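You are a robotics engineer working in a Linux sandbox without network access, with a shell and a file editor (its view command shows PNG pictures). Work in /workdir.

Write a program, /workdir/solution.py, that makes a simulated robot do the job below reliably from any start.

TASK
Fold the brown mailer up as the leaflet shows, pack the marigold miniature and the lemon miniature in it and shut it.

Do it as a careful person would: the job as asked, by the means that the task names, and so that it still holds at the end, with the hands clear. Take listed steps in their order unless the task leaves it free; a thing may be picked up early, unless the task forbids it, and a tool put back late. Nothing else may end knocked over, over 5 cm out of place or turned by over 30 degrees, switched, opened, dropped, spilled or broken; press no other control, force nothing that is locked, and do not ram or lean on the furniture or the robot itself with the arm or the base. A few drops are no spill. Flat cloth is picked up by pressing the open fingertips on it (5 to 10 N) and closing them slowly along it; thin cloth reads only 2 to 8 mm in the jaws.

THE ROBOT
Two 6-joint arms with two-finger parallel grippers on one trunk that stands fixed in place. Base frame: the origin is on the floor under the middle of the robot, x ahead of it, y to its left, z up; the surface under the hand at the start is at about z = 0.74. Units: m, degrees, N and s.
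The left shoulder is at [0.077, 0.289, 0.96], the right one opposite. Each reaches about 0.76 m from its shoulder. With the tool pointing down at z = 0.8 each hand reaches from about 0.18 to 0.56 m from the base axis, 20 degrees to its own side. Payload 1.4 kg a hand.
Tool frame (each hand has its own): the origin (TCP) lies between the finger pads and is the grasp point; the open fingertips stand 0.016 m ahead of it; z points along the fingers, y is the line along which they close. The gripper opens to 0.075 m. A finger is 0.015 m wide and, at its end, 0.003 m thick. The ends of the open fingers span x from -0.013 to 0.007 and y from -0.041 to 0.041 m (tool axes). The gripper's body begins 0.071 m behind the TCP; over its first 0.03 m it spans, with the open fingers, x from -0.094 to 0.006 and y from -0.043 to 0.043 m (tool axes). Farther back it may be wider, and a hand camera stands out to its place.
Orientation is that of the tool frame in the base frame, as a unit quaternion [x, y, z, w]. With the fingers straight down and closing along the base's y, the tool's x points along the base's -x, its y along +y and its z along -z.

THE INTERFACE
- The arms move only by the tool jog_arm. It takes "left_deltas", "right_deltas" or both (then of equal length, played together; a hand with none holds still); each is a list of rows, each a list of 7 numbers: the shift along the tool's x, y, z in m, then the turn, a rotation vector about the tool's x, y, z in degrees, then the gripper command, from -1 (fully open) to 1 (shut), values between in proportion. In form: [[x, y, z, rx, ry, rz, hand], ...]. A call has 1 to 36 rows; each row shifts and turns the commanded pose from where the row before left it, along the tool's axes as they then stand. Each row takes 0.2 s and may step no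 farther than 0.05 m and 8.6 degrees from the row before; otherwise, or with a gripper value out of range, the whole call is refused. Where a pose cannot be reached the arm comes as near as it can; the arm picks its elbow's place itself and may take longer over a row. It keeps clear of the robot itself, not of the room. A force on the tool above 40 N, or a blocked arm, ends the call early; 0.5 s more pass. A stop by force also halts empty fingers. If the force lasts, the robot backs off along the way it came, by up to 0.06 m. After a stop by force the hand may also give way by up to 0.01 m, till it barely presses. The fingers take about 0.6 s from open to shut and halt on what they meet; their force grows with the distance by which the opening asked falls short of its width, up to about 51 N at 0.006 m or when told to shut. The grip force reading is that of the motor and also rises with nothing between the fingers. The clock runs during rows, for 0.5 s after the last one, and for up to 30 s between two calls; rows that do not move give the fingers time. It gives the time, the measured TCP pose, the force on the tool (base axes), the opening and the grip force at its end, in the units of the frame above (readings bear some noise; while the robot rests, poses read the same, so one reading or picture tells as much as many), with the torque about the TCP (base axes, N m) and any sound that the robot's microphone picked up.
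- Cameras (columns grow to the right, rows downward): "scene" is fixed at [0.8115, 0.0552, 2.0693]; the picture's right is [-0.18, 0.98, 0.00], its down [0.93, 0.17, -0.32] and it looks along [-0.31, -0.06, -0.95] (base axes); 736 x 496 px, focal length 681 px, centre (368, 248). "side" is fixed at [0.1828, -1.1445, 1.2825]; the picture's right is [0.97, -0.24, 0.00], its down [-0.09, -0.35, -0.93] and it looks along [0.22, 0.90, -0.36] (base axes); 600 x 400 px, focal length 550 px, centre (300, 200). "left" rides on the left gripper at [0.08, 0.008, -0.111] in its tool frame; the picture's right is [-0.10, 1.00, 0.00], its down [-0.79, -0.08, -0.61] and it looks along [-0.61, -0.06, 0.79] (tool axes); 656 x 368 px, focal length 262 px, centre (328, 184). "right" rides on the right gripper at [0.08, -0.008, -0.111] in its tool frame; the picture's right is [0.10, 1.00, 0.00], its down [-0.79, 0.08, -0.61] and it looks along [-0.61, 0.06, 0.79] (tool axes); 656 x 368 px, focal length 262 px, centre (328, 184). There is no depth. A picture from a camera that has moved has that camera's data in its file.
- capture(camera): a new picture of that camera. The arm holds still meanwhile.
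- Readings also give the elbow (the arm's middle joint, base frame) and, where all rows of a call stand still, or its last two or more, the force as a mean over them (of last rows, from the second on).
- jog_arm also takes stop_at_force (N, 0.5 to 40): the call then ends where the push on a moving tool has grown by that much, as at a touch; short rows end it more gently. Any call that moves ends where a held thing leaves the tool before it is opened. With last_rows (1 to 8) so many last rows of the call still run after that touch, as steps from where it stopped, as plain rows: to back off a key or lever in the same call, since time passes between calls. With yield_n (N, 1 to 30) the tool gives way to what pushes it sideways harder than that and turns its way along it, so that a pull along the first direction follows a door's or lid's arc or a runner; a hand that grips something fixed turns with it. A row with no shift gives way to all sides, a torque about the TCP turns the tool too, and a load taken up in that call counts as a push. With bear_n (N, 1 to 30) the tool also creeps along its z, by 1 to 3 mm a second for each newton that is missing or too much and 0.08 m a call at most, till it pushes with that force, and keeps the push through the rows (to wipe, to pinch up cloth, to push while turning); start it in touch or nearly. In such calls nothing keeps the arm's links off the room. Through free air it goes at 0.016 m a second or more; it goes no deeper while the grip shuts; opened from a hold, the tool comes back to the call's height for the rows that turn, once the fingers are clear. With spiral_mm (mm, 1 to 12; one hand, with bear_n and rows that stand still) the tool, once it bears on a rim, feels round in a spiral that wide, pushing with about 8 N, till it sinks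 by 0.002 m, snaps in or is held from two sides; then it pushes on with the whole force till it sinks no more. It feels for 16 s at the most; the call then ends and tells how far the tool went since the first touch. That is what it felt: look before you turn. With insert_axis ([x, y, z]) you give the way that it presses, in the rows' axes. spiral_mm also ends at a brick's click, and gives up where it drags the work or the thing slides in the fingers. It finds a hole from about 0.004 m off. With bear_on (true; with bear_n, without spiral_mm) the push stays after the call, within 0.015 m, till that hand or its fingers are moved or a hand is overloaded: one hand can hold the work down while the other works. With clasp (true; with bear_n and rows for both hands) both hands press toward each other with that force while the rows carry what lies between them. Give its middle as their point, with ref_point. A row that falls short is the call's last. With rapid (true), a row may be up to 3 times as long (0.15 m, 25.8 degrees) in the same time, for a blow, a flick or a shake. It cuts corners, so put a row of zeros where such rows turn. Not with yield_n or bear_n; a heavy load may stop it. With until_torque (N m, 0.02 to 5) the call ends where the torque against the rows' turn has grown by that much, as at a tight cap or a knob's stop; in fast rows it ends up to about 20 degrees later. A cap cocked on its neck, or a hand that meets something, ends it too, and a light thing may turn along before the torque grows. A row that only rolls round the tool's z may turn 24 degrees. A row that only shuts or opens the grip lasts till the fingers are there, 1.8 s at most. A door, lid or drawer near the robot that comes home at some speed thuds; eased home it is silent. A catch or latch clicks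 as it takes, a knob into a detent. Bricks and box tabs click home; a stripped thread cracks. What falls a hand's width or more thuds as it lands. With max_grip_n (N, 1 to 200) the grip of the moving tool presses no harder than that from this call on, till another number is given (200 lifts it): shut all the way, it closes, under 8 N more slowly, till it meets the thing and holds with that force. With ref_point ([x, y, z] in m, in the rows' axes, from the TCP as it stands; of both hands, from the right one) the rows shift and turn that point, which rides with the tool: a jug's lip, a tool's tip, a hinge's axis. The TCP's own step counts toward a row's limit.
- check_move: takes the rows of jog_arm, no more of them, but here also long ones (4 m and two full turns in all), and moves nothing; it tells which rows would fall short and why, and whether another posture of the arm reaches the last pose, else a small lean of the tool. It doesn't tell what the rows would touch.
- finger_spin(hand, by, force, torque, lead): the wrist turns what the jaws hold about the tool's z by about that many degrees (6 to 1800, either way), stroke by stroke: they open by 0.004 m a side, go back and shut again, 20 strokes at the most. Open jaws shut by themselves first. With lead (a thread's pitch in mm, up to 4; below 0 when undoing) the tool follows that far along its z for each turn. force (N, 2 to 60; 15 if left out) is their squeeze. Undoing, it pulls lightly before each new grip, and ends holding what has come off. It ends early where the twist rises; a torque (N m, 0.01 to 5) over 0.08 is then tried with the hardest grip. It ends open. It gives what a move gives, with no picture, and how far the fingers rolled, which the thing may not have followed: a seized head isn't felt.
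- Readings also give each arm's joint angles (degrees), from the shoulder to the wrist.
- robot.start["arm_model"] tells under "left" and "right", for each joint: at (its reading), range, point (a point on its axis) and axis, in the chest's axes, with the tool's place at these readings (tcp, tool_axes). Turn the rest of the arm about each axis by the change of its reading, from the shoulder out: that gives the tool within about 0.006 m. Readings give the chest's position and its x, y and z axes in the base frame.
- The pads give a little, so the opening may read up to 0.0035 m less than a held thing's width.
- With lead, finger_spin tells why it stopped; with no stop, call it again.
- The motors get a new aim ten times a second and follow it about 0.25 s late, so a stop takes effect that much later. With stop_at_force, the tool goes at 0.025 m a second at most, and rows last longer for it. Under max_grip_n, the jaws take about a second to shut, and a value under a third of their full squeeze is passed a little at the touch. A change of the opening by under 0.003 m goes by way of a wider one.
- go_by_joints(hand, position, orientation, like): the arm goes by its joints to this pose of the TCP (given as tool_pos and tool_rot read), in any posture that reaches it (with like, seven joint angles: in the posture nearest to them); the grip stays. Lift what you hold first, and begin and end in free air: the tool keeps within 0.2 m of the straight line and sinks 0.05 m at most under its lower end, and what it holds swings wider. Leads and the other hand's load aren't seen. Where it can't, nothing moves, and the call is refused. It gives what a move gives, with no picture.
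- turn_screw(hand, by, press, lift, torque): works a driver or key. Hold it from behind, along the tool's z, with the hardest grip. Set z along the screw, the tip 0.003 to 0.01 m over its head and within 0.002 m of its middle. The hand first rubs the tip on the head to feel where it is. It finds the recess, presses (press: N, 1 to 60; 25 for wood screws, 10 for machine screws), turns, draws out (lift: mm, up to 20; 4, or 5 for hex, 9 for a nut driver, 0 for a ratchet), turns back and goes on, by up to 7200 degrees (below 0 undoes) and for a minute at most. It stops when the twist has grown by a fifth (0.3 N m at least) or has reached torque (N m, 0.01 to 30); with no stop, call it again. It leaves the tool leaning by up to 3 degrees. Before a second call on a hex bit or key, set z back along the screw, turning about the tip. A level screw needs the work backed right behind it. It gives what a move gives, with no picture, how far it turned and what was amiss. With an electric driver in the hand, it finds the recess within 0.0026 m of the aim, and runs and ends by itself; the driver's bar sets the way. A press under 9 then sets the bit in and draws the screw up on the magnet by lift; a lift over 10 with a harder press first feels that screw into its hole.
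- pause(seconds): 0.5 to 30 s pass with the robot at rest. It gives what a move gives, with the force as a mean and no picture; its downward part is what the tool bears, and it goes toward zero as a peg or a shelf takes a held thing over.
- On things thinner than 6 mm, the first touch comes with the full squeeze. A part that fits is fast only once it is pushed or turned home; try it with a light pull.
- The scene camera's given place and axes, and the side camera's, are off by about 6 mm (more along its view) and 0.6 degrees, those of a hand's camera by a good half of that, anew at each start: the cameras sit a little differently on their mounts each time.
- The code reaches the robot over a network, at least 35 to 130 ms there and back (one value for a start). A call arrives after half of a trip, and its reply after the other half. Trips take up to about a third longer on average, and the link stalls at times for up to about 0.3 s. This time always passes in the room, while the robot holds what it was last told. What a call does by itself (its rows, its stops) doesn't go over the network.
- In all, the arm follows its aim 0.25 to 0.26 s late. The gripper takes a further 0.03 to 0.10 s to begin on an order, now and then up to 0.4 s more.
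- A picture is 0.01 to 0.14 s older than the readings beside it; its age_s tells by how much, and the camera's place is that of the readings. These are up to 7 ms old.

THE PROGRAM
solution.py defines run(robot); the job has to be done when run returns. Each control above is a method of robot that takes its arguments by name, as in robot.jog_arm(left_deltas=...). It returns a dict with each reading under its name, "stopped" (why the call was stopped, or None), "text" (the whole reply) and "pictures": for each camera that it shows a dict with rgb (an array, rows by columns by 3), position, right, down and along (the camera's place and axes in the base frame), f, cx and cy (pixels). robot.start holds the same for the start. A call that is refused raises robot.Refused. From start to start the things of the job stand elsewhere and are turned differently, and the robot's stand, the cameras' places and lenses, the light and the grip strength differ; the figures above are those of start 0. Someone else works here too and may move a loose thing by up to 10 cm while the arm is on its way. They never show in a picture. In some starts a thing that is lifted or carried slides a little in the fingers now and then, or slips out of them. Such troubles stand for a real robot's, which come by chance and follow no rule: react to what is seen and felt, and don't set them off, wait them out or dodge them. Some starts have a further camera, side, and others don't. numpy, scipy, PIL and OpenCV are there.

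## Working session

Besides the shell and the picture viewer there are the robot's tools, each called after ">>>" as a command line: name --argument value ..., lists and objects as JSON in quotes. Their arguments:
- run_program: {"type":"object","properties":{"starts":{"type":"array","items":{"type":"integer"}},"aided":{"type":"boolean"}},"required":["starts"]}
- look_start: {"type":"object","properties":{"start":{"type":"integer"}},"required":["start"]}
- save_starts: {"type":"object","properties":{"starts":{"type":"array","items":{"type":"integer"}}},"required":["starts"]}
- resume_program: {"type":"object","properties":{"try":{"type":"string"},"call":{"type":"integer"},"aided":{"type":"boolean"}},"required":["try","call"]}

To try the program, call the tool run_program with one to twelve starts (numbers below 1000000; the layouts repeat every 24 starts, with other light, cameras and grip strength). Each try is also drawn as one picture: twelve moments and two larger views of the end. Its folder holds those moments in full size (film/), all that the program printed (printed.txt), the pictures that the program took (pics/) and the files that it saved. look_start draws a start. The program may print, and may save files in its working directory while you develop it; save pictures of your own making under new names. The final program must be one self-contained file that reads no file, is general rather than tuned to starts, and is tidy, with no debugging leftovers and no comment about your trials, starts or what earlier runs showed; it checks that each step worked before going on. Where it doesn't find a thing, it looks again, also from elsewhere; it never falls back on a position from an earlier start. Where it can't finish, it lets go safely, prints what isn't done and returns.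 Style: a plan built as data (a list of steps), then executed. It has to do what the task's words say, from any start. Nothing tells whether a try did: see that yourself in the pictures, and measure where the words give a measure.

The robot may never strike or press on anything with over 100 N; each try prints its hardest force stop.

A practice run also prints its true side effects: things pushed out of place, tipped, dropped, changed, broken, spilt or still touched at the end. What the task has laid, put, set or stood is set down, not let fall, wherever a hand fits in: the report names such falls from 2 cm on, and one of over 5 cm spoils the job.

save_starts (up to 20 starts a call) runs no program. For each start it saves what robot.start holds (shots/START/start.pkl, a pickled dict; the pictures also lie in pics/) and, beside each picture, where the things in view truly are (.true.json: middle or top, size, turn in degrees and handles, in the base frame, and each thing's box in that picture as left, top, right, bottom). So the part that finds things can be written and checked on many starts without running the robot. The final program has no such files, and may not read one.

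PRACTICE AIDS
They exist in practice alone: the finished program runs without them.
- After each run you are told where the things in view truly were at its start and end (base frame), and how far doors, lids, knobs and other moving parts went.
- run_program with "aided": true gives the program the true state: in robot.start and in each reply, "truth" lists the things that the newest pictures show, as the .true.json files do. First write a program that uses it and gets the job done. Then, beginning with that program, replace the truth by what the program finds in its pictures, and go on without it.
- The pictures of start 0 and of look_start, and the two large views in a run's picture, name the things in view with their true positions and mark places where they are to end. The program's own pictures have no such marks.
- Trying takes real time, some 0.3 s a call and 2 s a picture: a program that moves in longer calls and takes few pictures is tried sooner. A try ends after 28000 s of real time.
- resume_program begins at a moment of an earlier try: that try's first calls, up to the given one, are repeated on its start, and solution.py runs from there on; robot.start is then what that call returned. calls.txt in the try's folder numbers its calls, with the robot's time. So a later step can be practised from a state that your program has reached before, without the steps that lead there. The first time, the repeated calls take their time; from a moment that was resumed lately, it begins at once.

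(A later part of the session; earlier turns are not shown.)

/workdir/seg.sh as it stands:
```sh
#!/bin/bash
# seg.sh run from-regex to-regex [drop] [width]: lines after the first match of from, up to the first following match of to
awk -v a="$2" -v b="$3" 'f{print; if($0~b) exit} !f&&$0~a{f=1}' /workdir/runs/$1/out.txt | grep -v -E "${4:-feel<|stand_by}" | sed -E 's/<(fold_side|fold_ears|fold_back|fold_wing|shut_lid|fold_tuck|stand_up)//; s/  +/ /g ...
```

View /workdir/v/a.jpg

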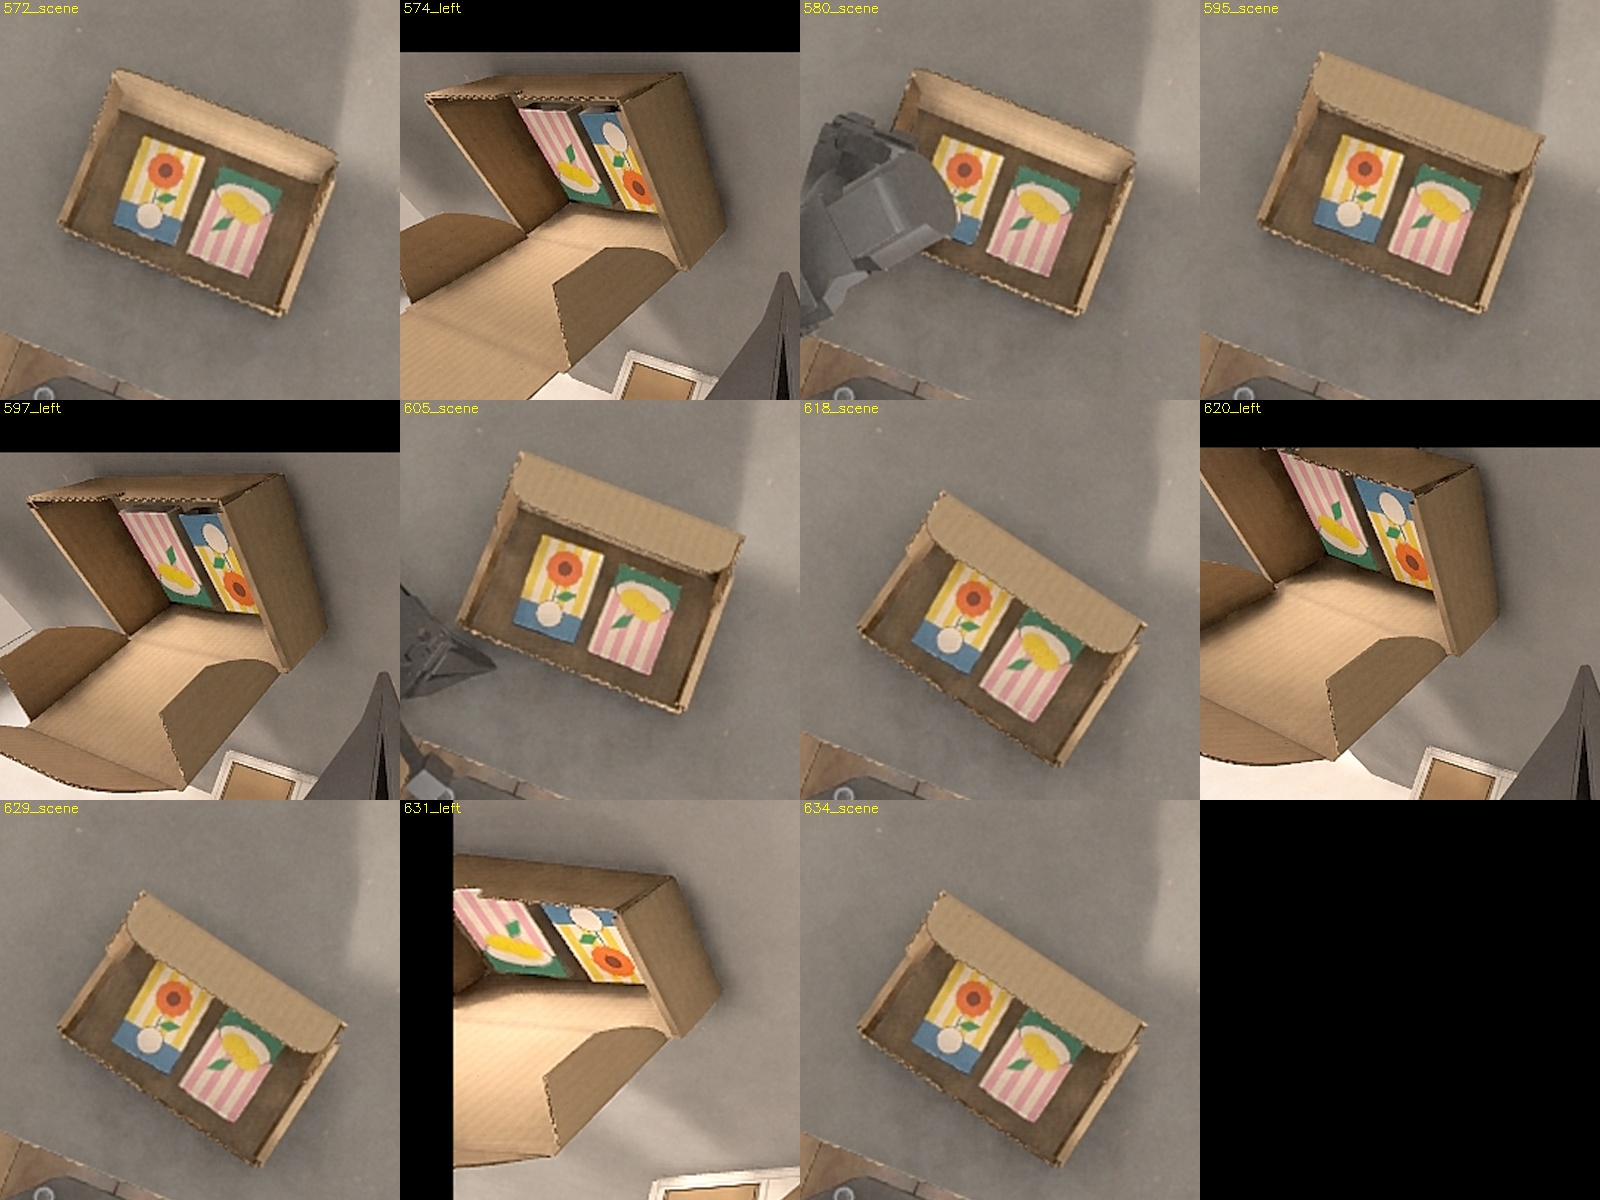

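```bash
cd /workdir; ./seg.sh 075_start26 "^Trouble" "GAVE" "stand_by|feel<|inside|nudge|withdraw|rest|wait" 130 | cut -c1-130 | head -60; echo; grep -h -A4 "grip<roll_side" runs/07[345]_*/out.txt | grep "roll_side" | grep -v grip | awk 'NR%4==3' | grep -oE "[lr]\([0-9-]+ [0-9-]+ [0-9.]+\) F\([^)]*\)" | tr '\n' ';' ; echo; grep -h -A1 "grip<face_mailer" runs/07[345]_*/out.txt | cut -c1-110 | grep grip
```

```text
 look 0.81 err 0.7 0.3 -0.0 lfe=92-5 lo=70-26 lt=3+5 li=56-56
 look 0.76 err 0.1 -0.2 0.1 lfe=92-5 lo=70-26 lt=3+5 li=56-56
 look 0.88 err 0.1 -0.4 0.3 lfe=92-5 lt=3+44 li=56-56
[355 625s] roll_side: l(195 -13 42.3) F(-2 -6 2) o49.9
[356 626s] grip<roll_side: l(193 -11 42.8) F(-2 -5 2) o49.9
[357 629s] roll_side: l(102 -5 83.2) F(-0 6 -2) o49.9
[358 631s] roll_side: lo=77 lt=19 li=82 l(74 -8 72.7) F(3 -3 3) o49.9
[359 633s] roll_side: lbe=106 lo=84 lt=24 li=90 l(56 -1 62.2) F(1 -5 12) o49.6
[360 635s] roll_side: B=89 L=-3 lfe=106 lbe=117 lo=91 lt=16 li=101 l(42 9 44.3) F(-4 -4 18) o34.9
[361 636s] roll_side: L=-6 lbe=113 lt=12 li=109 l(44 15 34.6) F(-7 -5 18) o18.9
[362 638s] roll_side: L=-2 lfe=89 lbe=89 lt=32 li=126 l(68 5 19.7) F(-8 4 0) o8.6
[363 639s] lock_side: l(66 5 21.3) F(-10 4 -2) o14.4
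[364 641s] grip<lock_side: B=86 lt=28 li=132 l(74 1 19.5) F(-5 4 -1)
[365 644s] lock_side: li=128 l(70 -4 8.4) F(-6 -2 12)
[366 645s] lock_side: l(68 -3 8.7) F(-10 4 -3)
[367 647s] grip<lock_side: li=131 box(-3 -0 -1 t0) l(65 -1 11.2) F(-7 -1 -0) o10.2
[368 648s] lock_side: lt=22 li=137 box(-4 -1 -1 t0) l(70 -1 19.4) F(-6 1 -4) o10.6
[369 649s] grip<lock_side: box(-4 -1 -1 t0) l(78 -2 19.7) F(-6 4 -4)
[370 652s] lock_side: lt=30 li=127 box(-4 -1 -1 t0) l(75 -9 5.5) F(-7 2 15)
[371 654s] lock_side: lt=25 li=133 box(-5 -1 -1 t0) l(73 -5 9.0) F(-9 2 -1)
[372 656s] grip<lock_side: box(-7 -0 -2 t0) l(70 -2 11.4) F(-8 2 2) o10.2
[373 656s] lock_side: li=137 box(-7 -0 -2 t0) l(73 -1 18.4) F(-6 1 -4) o10.6
[374 658s] grip<lock_side: box(-7 -0 -2 t0) l(81 -2 18.6) F(-6 5 -3)
[375 660s] lock_side: li=132 box(-7 -0 -2 t0) l(77 -5 8.0) F(-3 -1 10)
[376 661s] lock_side: box(-7 -0 -2 t0) l(76 -5 8.5) F(-2 -2 -2)
[377 663s] grip<lock_side: box(-8 -0 -3 t0) l(72 -3 10.3) F(-3 -4 1) o10.6
[378 664s] grip<lock_side: box(-9 1 -3 t0) l(68 -1 11.9) F(-5 -5 3) o23.0
[379 667s] lock_side: B=83 lo=70 lt=5 li=82 box(-9 -0 -3 t0) l(171 -35 109.6) F(-1 5 -1) o23.7
Trouble in trying to roll and lock the left wall: the tabs did not click into their slots
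 look 0.91 err 1.3 -0.2 0.3 lt=5+43 li=82-82
 look 0.88 err 1.0 -0.1 0.3 lt=5+43 li=82-82
 look 0.88 err 0.9 0.1 0.5 lt=5+71 li=82-77
[416 724s] roll_side: l(196 -8 38.9) F(-1 -5 1) o50.2
[417 725s] grip<roll_side: l(195 -9 40.0) F(-2 -5 1) o50.2
[418 728s] roll_side: l(102 -8 86.7) F(1 6 -2) o50.2
[419 730s] roll_side: li=92 l(75 -10 73.3) F(-0 3 -2) o50.2
[420 732s] roll_side: B=86 lbe=112 lo=85 lt=12 li=101 l(58 -6 63.2) F(1 -5 12) o49.6
[421 734s] roll_side: B=92 L=-4 lfe=116 lbe=126 lw=-1 lo=91 lt=16 l(49 3 48.6) F(-3 -7 25) o35.2
 STOP: stopped in row 4 (left hand): the force on the tool passed its limit at 48 N (the readings are from after the stop); the co
[422 736s] roll_side: l(52 4 47.7) F(2 -8 16) o20.2
Trouble in trying to roll and lock the left wall: stopped in row 4 (left hand): the force on the tool passed its limit at 48 N (th
 look 0.91 err 0.9 -0.6 -0.0 lfe=92-5 lt=5+70 li=82-77
 look 0.90 err 1.2 -0.5 -0.0 lfe=92-5 lt=5+70 li=82-77
 look 0.89 err 1.1 -0.6 0.0 lfe=92-5 lt=5+72 li=82-74
[458 793s] roll_side: l(198 -9 42.9) F(-2 -5 1) o49.9
[459 795s] grip<roll_side: l(197 -10 44.0) F(-2 -5 2) o49.9
[460 798s] roll_side: l(100 -6 82.1) F(0 6 -2) o49.9
[461 800s] roll_side: lbe=96 lo=74 lt=12 li=100 l(74 -8 70.8) F(1 2 1) o49.9
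[462 801s] roll_side: B=90 lbe=123 lo=87 l(54 -3 62.1) F(0 -5 12) o49.3
[463 804s] roll_side: L=-7 lbe=126 lw=-2 lo=90 lt=9 li=106 l(48 10 44.2) F(-2 -7 25) o35.2
 STOP: stopped in row 4 (left hand): the force on the tool passed its limit at 42 N (the readings are from after the stop); the co
[464 805s] roll_side: li=108 l(50 12 47.3) F(0 -6 17) o20.2
Trouble in trying to roll and lock the left wall: stopped in row 4 (left hand): the force on the tool passed its limit at 42 N (th
== [469] 8 fold_side left (0.417 0.010 -93) F=88 B=83 lfe=91 lbe=91 lo=70 lt=5 li=82 rfe=84 rbe=88 m(-387 93 8 y-145 t0) l(364 136
GAVE UP

l(70 -8 54.8) F(4 -4 3);r(85 -4 50.2) F(7 -2 2);l(68 -13 56.3) F(3 -4 2);r(90 -7 49.4) F(10 -2 3);l(69 -11 53.4) F(3 -4 2);r(69 -11 53.2) F(3 -5 2);l(70 -9 55.7) F(4 -4 3);l(69 -11 54.4) F(3 -5 1);r(73 -12 50.7) F(4 -5 1);r(81 -6 53.0) F(3 -4 3);l(71 -10 53.9) F(3 -5 2);l(70 -9 55.9) F(4 -5 2);l(74 -13 73.5) F(2 -3 3);r(75 -9 74.0) F(3 -5 2);l(77 -11 73.1) F(-1 4 -1);r(74 -11 72.6) F(2 -6 3);l(75 -11 73.2) F(2 -3 0);r(75 -10 72.6) F(0 -2 1);l(76 -12 74.0) F(-1 5 -1);r(75 -11 74.1) F(0 0 4);l(73 -12 73.3) F(-1 4 -0);r(76 -11 73.7) F(2 -2 2);l(75 -9 73.6) F(2 -4 1);r(74 -11 73.5) F(1 -4 0);l(75 -9 75.4) F(2 -5 4);r(74 -11 71.5) F(0 -1 -0);l(75 -12 73.0) F(2 -3 0);r(75 -11 72.5) F(2 -2 1);l(75 -13 75.3) F(-0 3 0);r(78 -11 72.6) F(2 -5 3);r(69 -13 60.6) F(7 -7 22);r(104 -12 85.4) F(0 5 -3);l(74 -10 73.4) F(-1 6 -1);r(75 -13 70.8) F(3 -5 2);l(77 -10 71.0) F(3 -3 2);r(74 -11 71.0) F(-0 5 -1);l(74 -12 72.3) F(-1 5 -0);r(76 -12 71.7) F(3 -5 3);l(74 -9 75.1) F(0 2 1);l(74 -8 72.7) F(3 -3 3);l(75 -10 73.3) F(-0 3 -2);l(74 -8 70.8) F(1 2 1);l(74 -10 71.9) F(-0 4 -1);r(75 -11 73.3) F(3 -6 2);l(75 -11 72.1) F(0 3 -0);r(75 -10 74.6) F(3 -6 2);l(77 -11 72.2) F(3 -6 2);r(75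 -9 73.8) F(1 1 2);l(75 -10 74.0) F(2 -4 3);r(74 -12 70.2) F(2 -3 0);l(77 -11 72.5) F(1 -0 -0);r(76 -12 71.2) F(-0 0 -1);l(76 -12 73.1) F(3 -6 3);r(75 -11 72.7) F(0 -0 1);l(75 -15 72.4) F(-0 0 -0);r(77 -10 73.6) F(2 -2 0);l(77 -12 72.3) F(2 -4 1);r(75 -10 73.4) F(3 -5 3);l(75 -11 74.2) F(0 -1 -2);r(76 -10 73.8) F(3 -6 2);l(74 -11 73.1) F(4 -5 2);r(75 -10 73.0) F(1 -0 -0);l(75 -11 74.0) F(1 -1 -0);r(75 -11 71.7) F(1 -0 3);
[472 772s] grip<face_mailer: F=91 box(0 -3 -1 t0) l(27 -54 31.5) F(-2 2 2) o1.7
[251 407s] grip<face_mailer: F=48 box(-0 23 -0 t0) r(25 -63 34.4) F(-3 0 8) o6.4
[284 469s] grip<face_mailer: F=85 box(-1 10 -0 t0) r(26 -50 40.6) F(3 -4 14) o1.4
[334 546s] grip<face_mailer: F=92 r(24 -52 31.0) F(4 -6 0) o1.4
[601 960s] grip<face_mailer: L=74 T=66 box(100 25 37 t0) l(27 -53 30.6) F(5 -3 3)
[620 990s] grip<face_mailer: L=42 T=67 box(-70 61 6 t0) r(26 -54 32.9) F(1 1 1)
[624 1030s] grip<face_mailer: L=67 box(119 9 21 t0) l(27 -53 33.9) F(-1 1 2)
[690 1087s] grip<face_mailer: F=91 box(-2 -4 1 t0) l(26 -55 34.6) F(-3 5 4) o1.5
[741 1171s] grip<face_mailer:  box(0 -2 1 t1) l(29 -53 33.8) F(-1 0 3) o1.5
[792 1255s] grip<face_mailer: L=-4 box(0 -3 1 t1) l(26 -53 30.2) F(4 -6 2) o1.3
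[604 984s] grip<face_mailer: F=89 L=-6 box(0 -4 -0 t2) l(27 -56 31.9) F(-3 3 2) o1.4
[655 1068s] grip<face_mailer:  box(0 -4 0 t2) l(26 -56 31.0) F(-2 4 3) o1.4
[605 1000s] grip<face_mailer: F=91 lo=57 lt=52 li=61 r(27 -56 32.2) F(-3 1 3) o1.5
[656 1085s] grip<face_mailer:  box(2 2 -1 t0) r(26 -53 32.0) F(-3 1 4) o1.5
[706 1170s] grip<face_mailer: L=3 box(2 1 -1 t0) r(27 -54 32.3) F(-0 -2 1) o1.5
```

```bash
cd /workdir; cat off/sim.py | cut -c1-230 | head -130
```

```text
cat: off/sim.py: No such file or directory
```

```bash
cd /workdir; ls; wc -l src/*.py; cat build.py; cat src/1_arm.py
```

```text
avg.py
build.py
dev
fitarm.py
fitkp.py
geo.py
last.sh
mont.py
o.sh
off
pics
runs
s.sh
seg.sh
shots
solution.py
src
start0
survey.py
top.py
v
z.py
  391 src/1_arm.py
   98 src/2_mailer.py
  245 src/3_see.py
  134 src/4_watch.py
  384 src/5_fold.py
  208 src/6_pack.py
  212 src/7_lid.py
   70 src/8_job.py
 1742 total
import glob
open('/workdir/dev/core.py','w').write(''.join(open(f).read() for f in sorted(glob.glob('/workdir/src/[0-9]*.py'))))
"""Fold the brown mailer, pack the two miniatures in it and shut it.

Places on the mailer are in millimetres in its own frame: u runs along it, v toward the lid and z up
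from the table. For the left hand u is mirrored, so one set of moves serves both sides.
"""
import re
from collections import namedtuple
from contextlib import contextmanager

import cv2
import numpy as np
from scipy.linalg import block_diag
from scipy.optimize import least_squares
from scipy.spatial import cKDTree
from scipy.spatial.transform import Rotation

TABLE = 0.74
UP = np.array([0.0, 0, 1])


class Trouble(Exception):
    """A move did not go as meant."""


class Slip(Trouble):
    """What the jaws carried has left them."""


# ---------------------------------------------------------------- geometry

def vec(*numbers):
    return np.array(numbers, float)


def unit(v):
    return np.asarray(v, float) / np.linalg.norm(v)


def cos_sin(degrees):
    return np.cos(np.radians(degrees)), np.sin(np.radians(degrees))


def wrap(degrees):
    return (degrees + 180) % 360 - 180


def turn_by(rotvec):
    """The matrix of a rotation vector in degrees."""
    return cv2.Rodrigues(np.radians(np.asarray(rotvec, float)))[0]


def turn_of(matrix):
    """The rotation vector, in degrees, of a matrix."""
    return np.degrees(Rotation.from_matrix(matrix).as_rotvec())


def yawed(degrees):
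    return turn_by([0, 0, degrees])


def attitude(lean_u, lean_v, heading):
    """Tool axes: fingers down, camera toward the heading, and then the wrist leant toward +u and +v."""
    return turn_by([-lean_v, lean_u, 0]) @ yawed(heading) @ np.diag([1.0, -1, -1])


class Frame(dict):
    """A place on the table: x, y and yaw."""

    @property
    def centre(self):
        return vec(self["x"], self["y"], TABLE)

    @property
    def axes(self):
        return yawed(self["yaw"])

    def toward(self, goal, share):
        return Frame(x=self["x"] + share * (goal["x"] - self["x"]), y=self["y"] + share * (goal["y"] - self["y"]),
                     yaw=self["yaw"] + share * wrap(goal["yaw"] - self["yaw"]))

    def near(self, other, distance, degrees):
        return np.linalg.norm(other.centre - self.centre) < distance and abs(wrap(other["yaw"] - self["yaw"])) < degrees


# ---------------------------------------------------------------- the arms

LIMITS = np.array([[-148, 173], [-88, 118], [34, 175], [-88, 88], [2, 178], [-118, 118]], float)
STIFFNESS = vec(300, 450, 250, 13, 15, 15)           # N m per radian
FRICTION = vec(0.08, 0.2, 0.12, 0.58, 0.62, 0.65)    # degrees that a joint trails its command
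PLAY = vec(0.1, 0.07, 0.04, 0.12, 0.16, 0.15)        # degrees that it trails its own reading
SAG = vec(0, 0, 0.11, 0.45, 0.42, 0)                 # degrees per N m that it gives unseen
LINKS = np.array([[0.02, 0, 0], [0, 0, 0.264], [-0.06, 0, 0.245], [0, 0, 0.0733], [0, 0, 0], [0.044, 0, 0.167]])
TIP = vec(0, 0, 0.016)

Arm = namedtuple("Arm", "position axes joints joint_axes")


def forward(sign, q):
    """The arm's pose at the joint angles q; sign is 1 for the left arm and -1 for the right."""
    local = np.array([[0, 0, -sign], [0, 1, 0], [0, 1, 0], [0, 1, 0], [-sign, 0, 0], [0, 0, -sign]], float)
    position, axes, joints, joint_axes = vec(0.06, sign * 0.3, 0.96), np.eye(3), [], []
    for axis, angle, link in zip(local, q - vec(0, 0, 0, 0, 90, 0), LINKS):
        joints.append(position)
        joint_axes.append(axes @ axis)
        axes = axes @ turn_by(axis * angle)
        position = position + axes @ link
    return Arm(position, axes, np.array(joints), np.array(joint_axes))


def inverse(sign, position, axes):
    """Joint angles for a tool pose; they lie beyond the limits where it is out of reach."""
    wrist = position - axes @ LINKS[5] - vec(0.06, sign * 0.3, 0.96)
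    azimuth = np.degrees(np.arctan2(wrist[1], wrist[0]))
    local = yawed(-azimuth) @ axes
    sway = np.degrees(np.arcsin(-local[1, 2]))
    pitch = np.degrees(np.arctan2(local[0, 2], local[2, 2])) % 360
    rest = (turn_by([0, pitch, 0]) @ turn_by([sway, 0, 0])).T @ local
    roll = np.degrees(np.arctan2(rest[1, 0], rest[0, 0]))
    c, s = cos_sin(pitch)
    out, up = np.hypot(wrist[0], wrist[1]) - 0.02 - 0.0733 * s, wrist[2] - 0.0733 * c
    upper, fore, span = 0.264, np.hypot(0.06, 0.245), np.hypot(out, up)
    stretch = (span ** 2 - upper ** 2 - fore ** 2) / (2 * upper * fore)
    bend = np.arccos(np.clip(stretch, -1, 1)) - max(stretch - 1, 0)
    shoulder = np.degrees(np.arctan2(out, up) - np.arctan2(fore * np.sin(bend), upper + fore * np.cos(bend)))
    elbow = np.degrees(bend + np.arctan2(0.06, 0.245))
    return vec(-sign * azimuth, shoulder, elbow, pitch - shoulder - elbow, 90 - sign * sway, -sign * roll)


def torques(arm, point, force):
    return (np.cross(point - arm.joints, force) * arm.joint_axes).sum(1)


def sag(sign, q):
    """How far the arm's weight bends each joint beyond its reading."""
    arm = forward(sign, q)
    masses = ((0.9, arm.joints[2:4].mean(0), 3), (0.8, arm.joints[3] / 4 + arm.joints[4] * 3 / 4, 4),
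              (0.7, arm.position + arm.axes @ vec(-0.035, 0, -0.09), 6))
    return SAG * sum(torques(arm, point, vec(0, 0, -9.81 * mass)) * (np.arange(6) < n) for mass, point, n in masses)


# A fingertip place in the frame that the hand works in. lean: see attitude; gap: the opening; jaw: 1 or -1 puts the
# inner or outer fingertip there instead of their middle; push: the force to exert there, in N.
At = namedtuple("At", "u v z lean gap jaw push", defaults=(0, 0, (0, 0, 0)))
Pose = namedtuple("Pose", "position axes gap")

FAST, BRISK, SLOW, CREEP = 0.035, 0.02, 0.008, 0.005    # metres in a row


class Link:
    """The robot and its latest readings."""

    def __init__(self, robot):
        self.robot, self.readings, self.clicks, self.hands = robot, dict(robot.start), 0, []

    def call(self, control, **arguments):
        try:
            reply = getattr(self.robot, control)(**arguments)
        except self.robot.Refused as refusal:
            raise Trouble(str(refusal))
        self.readings.update(reply)
        self.clicks += reply["text"].count("click")
        return reply

    def wait(self, seconds):
        self.call("pause", seconds=seconds)

    def play(self, paths, carrying=False, **options):
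        """Lead each hand through its list of poses, one pose a row, all hands together."""
        paths = {hand: [hand.within_reach(pose) for pose in poses] for hand, poses in paths.items() if poses}
        while paths:
            length = min(36, max(map(len, paths.values())))
            paths = {hand: poses + poses[-1:] * (length - len(poses)) for hand, poses in paths.items()}
            rows = {hand.name + "_deltas": [hand.row_to(pose) for pose in poses[:length]] for hand, poses in paths.items()}
            reply = self.call("jog_arm", **rows, **options)
            stop = reply["stopped"] or ("a pose was out of reach" if "out of reach" in reply["text"] else "")
            if not stop:
                paths = {hand: poses[length:] for hand, poses in paths.items() if poses[length:]}
            elif "held thing" in stop and not carrying:    # card that springs from the jaws; both hands must aim anew
                row = re.search(r"row (\d+)", stop)
                paths = {hand: paths[hand][int(row[1]) - 1 if row else 0:] if hand in paths else [hand.wanted] * 2 for hand in self.hands}
                for hand, poses in paths.items():
                    hand.sent, hand.wanted = hand.reading, poses[0]
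            else:
                for hand in self.hands if reply["stopped"] else paths:
                    hand.sent = hand.reading
                    hand.start_afresh()
                raise Slip(stop) if "held thing" in stop else Trouble(stop)


class Hand:
    """One arm, moved by where its fingers truly are rather than by where they are read."""

    def __init__(self, link, name, frame):
        self.link, self.name, self.frame = link, name, frame
        self.sign = 1 if name == "left" else -1
        self.gap, self.held, self.load = 75, None, None
        self.sent = self.reading    # the robot's commanded pose
        self.forget_calibration()
        link.hands.append(self)

    def forget_calibration(self):
        self.offsets, self.shift, self.mount = np.zeros(6), np.zeros(3), np.zeros(6)
        self.start_afresh()

    def start_afresh(self):
        self.drag = np.zeros(6)    # -1 to 1: the way that each joint last moved
        self.trim = np.zeros(3)
        self.wanted = self.pose

    @property
    def reading(self):
        readings = self.link.readings
        return vec(*readings[self.name + "_tool_pos"]), Rotation.from_quat(readings[self.name + "_tool_rot"]).as_matrix()

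    @property
    def joints(self):
        """The joint angles, corrected for all but the calibration."""
        q = inverse(self.sign, *self.reading)
        return q + sag(self.sign, q) - PLAY * self.drag

    @property
    def arm(self):
        arm = forward(self.sign, self.joints + self.offsets)
        return arm._replace(position=arm.position + self.shift, joints=arm.joints + self.shift)

    @property
    def pose(self):
        return Pose(*self.arm[:2], self.gap)

    @property
    def opening(self):
        return 1000 * self.link.readings[self.name + "_opening"]

    @property
    def force(self):
        return vec(*self.link.readings[self.name + "_ft_force"])

    @property
    def fingertips(self):
        pose = self.pose
        return pose.position + pose.axes @ TIP

    @property
    def tip(self):
        """The fingertips' place in the frame that the hand works in."""
        return 1000 * self.frame.axes.T @ (self.fingertips - self.frame.centre) * vec(-self.sign, 1, 1)

    def joints_for(self, pose):
        return inverse(self.sign, pose.position + self.trim - self.shift, pose.axes) - self.offsets

    def margin(self, place):
        """Degrees left to the nearest joint limit there; below 0 it is out of reach."""
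        q = self.joints_for(self.pose_at(place))
        return min((q - LIMITS[:, 0]).min(), (LIMITS[:, 1] - q).min())

    def within_reach(self, pose):
        """The pose, with the tool leant about its fingertips by as little as lets the arm reach it."""
        def leant(turn):
            axes = turn_by(turn) @ pose.axes
            return Pose(pose.position + (pose.axes - axes) @ TIP, axes, pose.gap)

        turn = np.zeros(3)
        while np.linalg.norm(turn) < 12:
            margin = self.margin(leant(turn))
            if margin > 3:
                return leant(turn)
            slope = vec(*(self.margin(leant(turn + nudge)) for nudge in np.eye(3) / 10)) - margin
            turn = (np.linalg.norm(turn) + 0.5) * unit(turn + 0.5 * unit(slope + 1e-9))
        raise Trouble(f"the {self.name} hand cannot reach that far")

    def row_to(self, pose):
        """The row that brings the fingers to a pose, leading them by what friction and weight hold back."""
        q = self.joints_for(pose)
        self.drag = np.clip(self.drag + 1.5 * (q - self.joints_for(self.wanted)) / FRICTION, -1, 1)
        position, axes = forward(self.sign, q - sag(self.sign, q) + (FRICTION + PLAY) * self.drag)[:2]
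        before, before_axes = self.sent
        shift, turn = before_axes.T @ (position - before), turn_of(before_axes.T @ axes)
        share = 1 / max(1, np.linalg.norm(shift) / 0.048, np.linalg.norm(turn) / 8.3)
        self.sent = before + before_axes @ shift * share, before_axes @ turn_by(turn * share)
        self.wanted, self.gap = pose, pose.gap
        return [float(number) for number in (*shift * share, *turn * share, 1 - 2 * pose.gap / 75)]

    def pose_at(self, at, frame=None):
        if isinstance(at, Pose):
            return at
        side, frame = -self.sign, frame or self.frame
        lean_u, lean_v, heading = at.lean
        axes = frame.axes @ attitude(side * lean_u, lean_v, heading if side > 0 else 180 - heading)
        tip = frame.centre + frame.axes @ vec(side * at.u, at.v, at.z) / 1000
        position = tip - axes @ (TIP + vec(0, side * at.jaw * at.gap / 2000, 0))
        return self.pushing(Pose(position, axes, at.gap), frame.axes @ (vec(*at.push) * vec(side, 1, 1)))

    def swung(self, at, pivot, rotvec):
        """The pose at a place after a turn about a pivot; the push is not turned."""
        mirror, axes = vec(-self.sign, 1, 1), self.frame.axes
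        pose, pivot = self.pose_at(at._replace(push=(0, 0, 0))), self.frame.centre + axes @ (pivot * mirror) / 1000
        turn = turn_by(axes @ (-self.sign * mirror * rotvec))
        return self.pushing(Pose(pivot + turn @ (pose.position - pivot), turn @ pose.axes, at.gap), axes @ (mirror * at.push))

    @contextmanager
    def working_in(self, frame):
        usual, self.frame = self.frame, frame
        try:
            yield
        finally:
            self.frame = usual

    def pushing(self, pose, force):
        """The pose to ask for so that the fingertips, held at the given one, exert the force."""
        if not np.any(force):
            return pose
        q = inverse(self.sign, pose.position - self.shift, pose.axes)
        load = torques(forward(self.sign, q), pose.position + pose.axes @ TIP - self.shift, force)
        arm = forward(self.sign, q + np.degrees(load / STIFFNESS))
        return Pose(arm.position + self.shift, arm.axes, pose.gap)

    def upright(self, tip, force=0, heading=180, gap=0):
        """The pose with the fingertips at a point of the robot's frame that leans least toward the shoulder."""
        inward = unit(vec(0.06, self.sign * 0.3) - tip[:2])
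        for lean in range(0, 50, 2):
            axes = attitude(*lean * inward, heading)
            pose = Pose(tip - axes @ TIP, axes, gap)
            if self.margin(pose) > 6:
                break
        return self.pushing(pose, force)

    def path(self, places, step, turn=6):
        """Poses along straight lines through the places; the tool turns the way that the joints allow."""
        poses, last = [], self.wanted
        for goal in map(self.pose_at, places):
            q0, q1 = (inverse(self.sign, pose.position - self.shift, pose.axes) for pose in (last, goal))
            sweep = [forward(self.sign, q0 + (q1 - q0) * t).axes for t in np.linspace(0, 1, 7)]
            swing = 6 * max(np.linalg.norm(turn_of(a.T @ b)) for a, b in zip(sweep, sweep[1:]))
            shift = goal.position - last.position
            n = int(np.ceil(max(np.linalg.norm(shift) / step, swing / turn, 0.5)))
            poses += [Pose(last.position + shift * t, forward(self.sign, q0 + (q1 - q0) * t).axes, goal.gap)
                      for t in np.arange(1, n + 1) / n]
            last = goal
        return poses

    def go(self, *places, step=BRISK, turn=6, **options):
        self.link.play({self: self.path(places, step, turn)}, **options)

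    def settle(self):
        """In free air: trim away what the fingertips still miss their place by."""
        wanted = self.wanted
        miss = wanted.position + wanted.axes @ TIP - self.fingertips
        self.trim = self.trim + miss
        self.wanted = wanted._replace(position=wanted.position - miss)

    def grip(self, gap, **options):
        self.link.play({self: [self.wanted._replace(gap=gap)] * 4}, **options)

    def check_pinch(self):
        if self.opening < 0.4:
            raise Trouble("the jaws caught no card")

    def feel(self, u, v, lean, gap=0, level=0):
        """Lower the fingertips till they bear on something at about that level; gives the height to ask for to just touch it."""
        self.go(At(u, v, level + 15, lean, gap), step=0.012)
        self.settle()
        self.go(At(u, v, level + 8, lean, gap), step=CREEP)
        free, droop = self.force[2], self.tip[2] - level - 8
        for z in level + np.arange(3.5, -9, -2.2):
            self.go(At(u, v, z, lean, gap), step=CREEP)
            load, short = self.force[2] - free, self.tip[2] - droop - z
            if load > 3 or (load > 1 and short > 1):
                return z + max(short, 0) + 0.1 * load
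        raise Trouble("felt nothing under the fingers")

    def hold_down(self, u, v, lean, gap=0, force=17):
        self.feel(u, v, lean, gap)
        self.held = At(*self.tip, lean, gap)
        self.go(self.held._replace(push=(0, 0, -force)), step=CREEP)

    def ease_off(self):
        self.go(self.held, self.held._replace(z=self.held.z + 12), step=SLOW)

    def withdraw(self):
        """From anywhere: loosen the jaws, draw back along the fingers and go out to the arm's own side."""
        self.start_afresh()
        self.grip(min(self.opening + 20, 75) if self.opening > 0.4 else 0, max_grip_n=200)
        pose = self.wanted
        ways = [pose._replace(position=pose.position - back * pose.axes[:, 2] + 0.02 * UP) for back in (0.09, 0.07, 0.05, 0.03)]
        self.go(next((way for way in ways if self.margin(way) > 3), pose), step=0.012)
        x, y, z = self.wanted.position
        out = vec(np.clip(x, 0.36, 0.47), self.sign * max(self.sign * y, 0.26), max(z, TABLE + 0.14))
        self.go(Pose(out, attitude(0, 20 * self.sign, 180), pose.gap), step=0.015)
        aimed = forward(self.sign, inverse(self.sign, *self.reading) + FRICTION * self.drag)
        if np.linalg.norm(turn_of(aimed.axes.T @ self.sent[1])) > 3:    # a call that ended early has left the two at odds
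            self.sent = aimed[:2]
```

```bash
cd /workdir; cat src/7_lid.py; cat src/8_job.py
```

```text
# ---------------------------------------------------------------- the lid

BEHIND_THE_BOX = At(22, 62, 15, (55, 5, -90))
BEFORE_THE_BOX = At(55, -66, 15, (32, -22, 203))
ON_SIDE_WALL = At(88.5, -28, 30, (0, -36, -90))
ABOVE_THE_BOX = At(170, -10, 200, (25, -10, -30), 64)


class Ridge:
    """Poses of an open hand over the lid, its front jaw on the tuck flap and its rear one toward the lid."""

    def __init__(self, hand, back):
        self.hand, self.lid = hand, Flap((-15, 53.5 + 54.1 * cos_sin(back)[0]), (0, 1), 54.7)

    def on_tuck(self, angle, bend):
        along, onward = self.lid.directions(angle + bend)
        return self.lid.hinge + 104.5 * self.lid.directions(angle)[0] + 31 * along - 0.75 * onward

    def on_lid(self, angle):
        along, onward = self.lid.directions(angle)
        return self.lid.hinge + 64 * along - 0.75 * onward

    def by_tip(self, tip, side, tilt, gap, push=(0, 0, 0)):
        return self.hand.swung(At(*tip + vec(0, side * gap / 2, 2.5), (28, 0, 0), gap, push=push), tip, (tilt, 0, 0))

    def pressing(self, angle, bend, force, weight=0, tilt=None, gap=64):
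        tilt = np.interp(angle, (90, 124, 134, 146), (14, 2, -2, 2)) if tilt is None else tilt
        push = force * self.lid.directions(angle + bend)[1] + weight * self.lid.directions(angle)[1]
        return self.by_tip(self.on_tuck(angle, bend), 1, tilt, gap, push)

    def astride(self, angle, bend, *forces):
        span = self.on_lid(angle) - self.on_tuck(angle, bend)
        return self.pressing(angle, bend, *forces, tilt=np.degrees(np.arctan2(span[2], span[1])), gap=np.linalg.norm(span) + 2)

    def press_down(self, mailer, to, *how):
        """Meet the tuck flap where it stands and push the lid down by it."""
        angle = mailer["back"] + mailer["lid"]
        touch = self.pressing(angle, mailer["tuck"], 0)
        self.hand.go(ABOVE_THE_BOX, touch._replace(position=touch.position + 0.025 * UP), step=0.03)
        self.hand.settle()
        self.hand.go(touch, step=SLOW)
        self.hand.go(*(self.pressing(lid, *how) for lid in np.arange(to, angle + 5, -11)[::-1]), step=0.006)


class Shutter(Packer):
    def pinch_wall(self, hand):
        above = ON_SIDE_WALL._replace(v=-32, z=78, gap=28)
        hand.go(At(170, -35, 100, (12, -30, -90), 28), above, step=0.03)
        hand.settle()
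        hand.go(ON_SIDE_WALL._replace(gap=28), step=0.012)
        hand.grip(0)
        hand.go(ON_SIDE_WALL._replace(push=(0, 0, -6)))

    def leave_wall(self, hand):
        hand.go(ON_SIDE_WALL)
        hand.grip(28)
        hand.go(ON_SIDE_WALL._replace(v=-32, z=78, gap=28), At(170, -35, 100, (12, -30, -90), 28))

    @property
    def lid_angle(self):
        return self.mailer["back"] + self.mailer["lid"]

    def lid(self):
        return Flap((0, 53.5 + 54.1 * cos_sin(self.mailer["back"])[0]), (0, 1), 54.7)

    def crease_tuck(self, hand):
        """Pinch the tuck flap from the side and twist it about its crease."""
        lid, standing = self.lid(), self.lid_angle

        def holding(angle, bend, gap=0, back=0, force=0):
            crease = lid.hinge + 104.5 * lid.directions(angle)[0]
            pinch = At(*crease + vec(40 + 0.55 * back, 0, 23 + 0.85 * back), (32, 0, 0), gap, push=(0, force, 0))
            return hand.swung(pinch, crease, (angle + bend - 90, 0, 0))

        hand.go(At(170, -10, 200, (25, -10, -30), 44), holding(standing, 14, 44, 48), step=0.03)
        hand.settle()
        hand.go(holding(standing, 14, 44), step=0.012)
        hand.grip(0)
        hand.go(*(holding(np.interp(bend, (20, 100), (standing, 72)), bend, force=2) for bend in range(20, 101, 10)), turn=5)
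        self.link.wait(4)
        hand.go(*(holding(angle, bend) for angle, bend in ((80, 85), (86, 70), (92, 55))))
        hand.grip(30)
        hand.go(holding(92, 55, 30, 50), At(170, -10, 170, (35, -10, -60), 30), step=0.03)

    def wing_root(self, height):
        lid = self.lid()
        return lid.hinge + height * lid.directions(self.lid_angle)[0] + vec(82.4, 0, 0)

    def twist_wing(self, hand):
        """Pinch a wing and twist it about its crease."""
        root = self.wing_root(58)

        def holding(bend, gap=0, back=0):
            return hand.swung(At(*root + vec(20 + back, 0, 0.5 * back), (46, 0, 0), gap), root, (0, 0, -bend))

        hand.go(At(200, -10, 140, (35, -10, -40), 44), holding(0, 44, 60), step=0.03)
        hand.settle()
        hand.go(holding(0, 44), step=0.012)
        hand.grip(0)
        hand.go(*(holding(bend) for bend in range(15, 121, 15)))
        self.link.wait(3)
        hand.go(*(holding(bend) for bend in (105, 90, 75)), turn=7)
        hand.grip(30)
        hand.go(holding(75, 30, 50))

    def squeeze_wing(self, hand):
        """Slide the jaws over a wing and the lid and squeeze the two together; the wing springs back to square."""
        root = self.wing_root(62)

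        def astride(u, front, gap, force=0):
            return At(*root + vec(u, gap / 2 - front, 0), (58, 0, 0), gap, push=(-force, 0, 0))

        hand.go(At(170, -20, 135, (45, -12, -35), 46), astride(45, 32, 46), step=0.025)
        hand.settle()
        hand.go(astride(15, 32, 46), astride(0, 33, 46, 2), astride(-20, 31, 42, 2), astride(-38, 27, 36, 1), step=0.006)
        hand.go(*(astride(-40, gap - 3, gap) for gap in (28, 22, 16, 13)))
        hand.go(*(astride(-40, gap - 8, gap) for gap in (20, 32, 44, 56, 68)))
        hand.go(astride(-40, 60, 68), astride(30, 60, 68), At(190, -30, 130, (35, -12, -50), 68))

    def way_to_wall(self, place):
        """The places that lead round the box to a place at its front or back wall."""
        v = place.v + 22 * np.sign(place.v)
        return At(190, -10, 90, (40, -10, -100)), place._replace(u=170, v=v, z=35), place._replace(v=v)

    def block(self, hand, place):
        """Stand a finger on the table against a wall, so that the box cannot slide that way."""
        hand.go(*self.way_to_wall(place), step=0.025)
        hand.settle()
        hand.go(place, step=SLOW)
        hand.hold_down(place.u, place.v, place.lean, force=13)

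    def unblock(self, hand, place):
        hand.go(hand.held, place._replace(v=place.v + 8 * np.sign(place.v), z=8), step=SLOW)
        hand.go(*self.way_to_wall(place)[::-1])

    def blocked(self, place):
        return self.held(self.left, lambda hand: self.block(hand, place), lambda hand: self.unblock(hand, place), "back", "lid", "tuck")

    def crease_lid(self, hand):
        ridge = Ridge(hand, self.mailer["back"])
        ridge.press_down(self.mailer, 148, 68, 1, 1.5)
        self.link.wait(5)
        hand.go(ridge.pressing(130, 62, 1), ridge.pressing(112, 50, 0), ridge.pressing(105, 35, 0), step=0.012)
        hand.go(ABOVE_THE_BOX._replace(u=30, z=215), ABOVE_THE_BOX, step=0.03)
        self.mailer["lid"] = 30

    def tuck_in(self, hand):
        """Bring the lid down by the tuck flap, squeeze that past square and lower it in behind the front wall.
        The rear jaw keeps the lid down while the front one lets go."""
        ridge = Ridge(hand, self.mailer["back"])
        ridge.press_down(self.mailer, 134, 76, 3)
        hand.go(*(ridge.astride(*row) for row in ((139, 80, 3.5), (141, 90, 4.5))), step=0.003)
        hand.go(*(ridge.astride(*row) for row in ((143, 100, 4.5), (145, 110, 4), (146, 115, 3))), step=0.003)
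        hand.go(*(ridge.astride(angle, 115, 1.5, 2) for angle in (152, 158, 163)), step=0.004)
        hand.go(*(ridge.by_tip(ridge.on_lid(angle), -1, tilt, gap, (0, 0, -3)) for angle, tilt, gap in
                  ((165, 22, 44), (167, 16, 48), (169, 10, 54), (170, 5, 61), (171, 1, 68))), step=0.003)
        hand.go(ridge.by_tip(ridge.on_lid(171) + 40 * UP, -1, 1, 68), step=SLOW)
        hand.go(At(0, -20, 190, (28, -12, 0), 68), ABOVE_THE_BOX)
        self.mailer.update(lid=168 - self.mailer["back"], tuck=90)

    def press_lid(self, hand):
        """Press the lid home with a fingertip near its front edge."""
        lean = (6, -8, -30)
        hand.go(At(120, -20, 170, (15, -10, -30)), At(0, -28, 130, lean), At(0, -28, 105, lean), step=0.03)
        hand.settle()
        hand.go(At(0, -30, 75, lean), At(0, -33, 56, lean, push=(0, 0, -4)), step=CREEP)
        hand.go(At(0, -33, 55, lean, push=(0, 0, -10)), At(0, -37, 55, lean, push=(0, -3, -10)), step=CREEP)
        self.link.wait(6)
        hand.go(At(0, -37, 56, lean), At(0, -37, 80, lean), step=CREEP)
        hand.go(At(0, -30, 150, lean), At(170, -10, 170, (25, -10, -30)))

    def fold_wing(self, side):
        hand, wing = getattr(self, side), f"{side} wing"
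        with self.held(self.other(hand), self.pinch_wall, self.leave_wall, "back", "lid", wing):
            if self.mailer[wing] < 45:
                self.twist_wing(hand)
                self.stand_by(hand)
                self.look("back", "lid", wing)
                self.require(wing, 45)
            if self.mailer[wing] < 80:
                self.squeeze_wing(hand)
        self.face_mailer("back", "lid", wing)
        self.require(wing, 80, 110)

    def fold_tuck(self):
        with self.held(self.left, self.pinch_wall, self.leave_wall, "back", "lid", "tuck"):
            self.crease_tuck(self.right)
        self.face_mailer("back", "lid", "tuck")
        self.require("tuck", 40)

    def fold_lid(self):
        with self.blocked(BEFORE_THE_BOX):
            self.crease_lid(self.right)
        self.stand_by()
        self.look("lid", "tuck")
        self.require("lid", 102 - self.mailer["back"])

    def shut_lid(self):
        mailer = self.mailer
        if self.lid_angle < 160:
            with self.blocked(BEHIND_THE_BOX):
                self.tuck_in(self.right)
            self.stand_by()
            self.look("lid")
            self.require("lid", 160 - mailer["back"])
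        self.press_lid(self.right)
        self.stand_by()
        self.link.wait(5)
        self.look("lid")
        self.require("lid", 174 - mailer["back"])


# ---------------------------------------------------------------- the plan

class Job(Shutter):
    def let_go(self):
        """Set down what is carried, release what is held and draw both hands clear."""
        for hand in self.hands:
            if self.holds_miniature(hand):
                hand.start_afresh()
                u, v, z = hand.tip
                if u < 150 and self.locked:
                    self.carry(hand, dict(u=u, v=v - 4, z=78), dict(u=190, v=-25, z=78))
                self.put_aside(hand)
            hand.load = None
            hand.withdraw()
        self.rest()

    def recover(self):
        self.let_go()
        if self.calibrated:
            self.look("back", "lid", "front")
            if not self.mailer["lying"] and self.lid_angle < 100:
                self.face_mailer("back", "lid", "front")

    def attempt(self, step):
        for tried in range(TRIES):
            try:
                if tried:
                    self.recover()
                step.action(self, *step.arguments)
                return True
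            except Trouble as trouble:
                print(f"Trouble in trying to {step.what}: {trouble}")
        return False


Step = namedtuple("Step", "what action arguments", defaults=((),))
TRIES = 4
PLAN = [
    Step("find the mailer and calibrate the arms on it", Job.calibrate_all),
    Step("move the marigold miniature out of the way", Job.set_aside, ("marigold",)),
    Step("move the lemon miniature out of the way", Job.set_aside, ("lemon",)),
    Step("fold the back wall", Job.fold_back),
    Step("stand the mailer on its base", Job.stand_up),
    Step("fold the front wall", Job.fold_front),
    Step("fold the right ears in", Job.fold_ears, ("right",)),
    Step("fold the left ears in", Job.fold_ears, ("left",)),
    Step("roll and lock the left wall", Job.fold_side, ("left",)),
    Step("roll and lock the right wall", Job.fold_side, ("right",)),
    Step("pack the marigold miniature", Job.pack, ("marigold",)),
    Step("pack the lemon miniature", Job.pack, ("lemon",)),
    Step("fold the left wing", Job.fold_wing, ("left",)),
    Step("fold the right wing", Job.fold_wing, ("right",)),
    Step("fold the tuck flap", Job.fold_tuck),
    Step("fold the lid forward", Job.fold_lid),
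    Step("shut the lid", Job.shut_lid),
]


def run(robot):
    job = Job(robot)
    for number, step in enumerate(PLAN):
        if not job.attempt(step):
            print("Not done: " + "; ".join(step.what for step in PLAN[number:]))
            break
    try:
        job.let_go()
    except Trouble as trouble:
        print(f"The hands could not be drawn clear: {trouble}")
```

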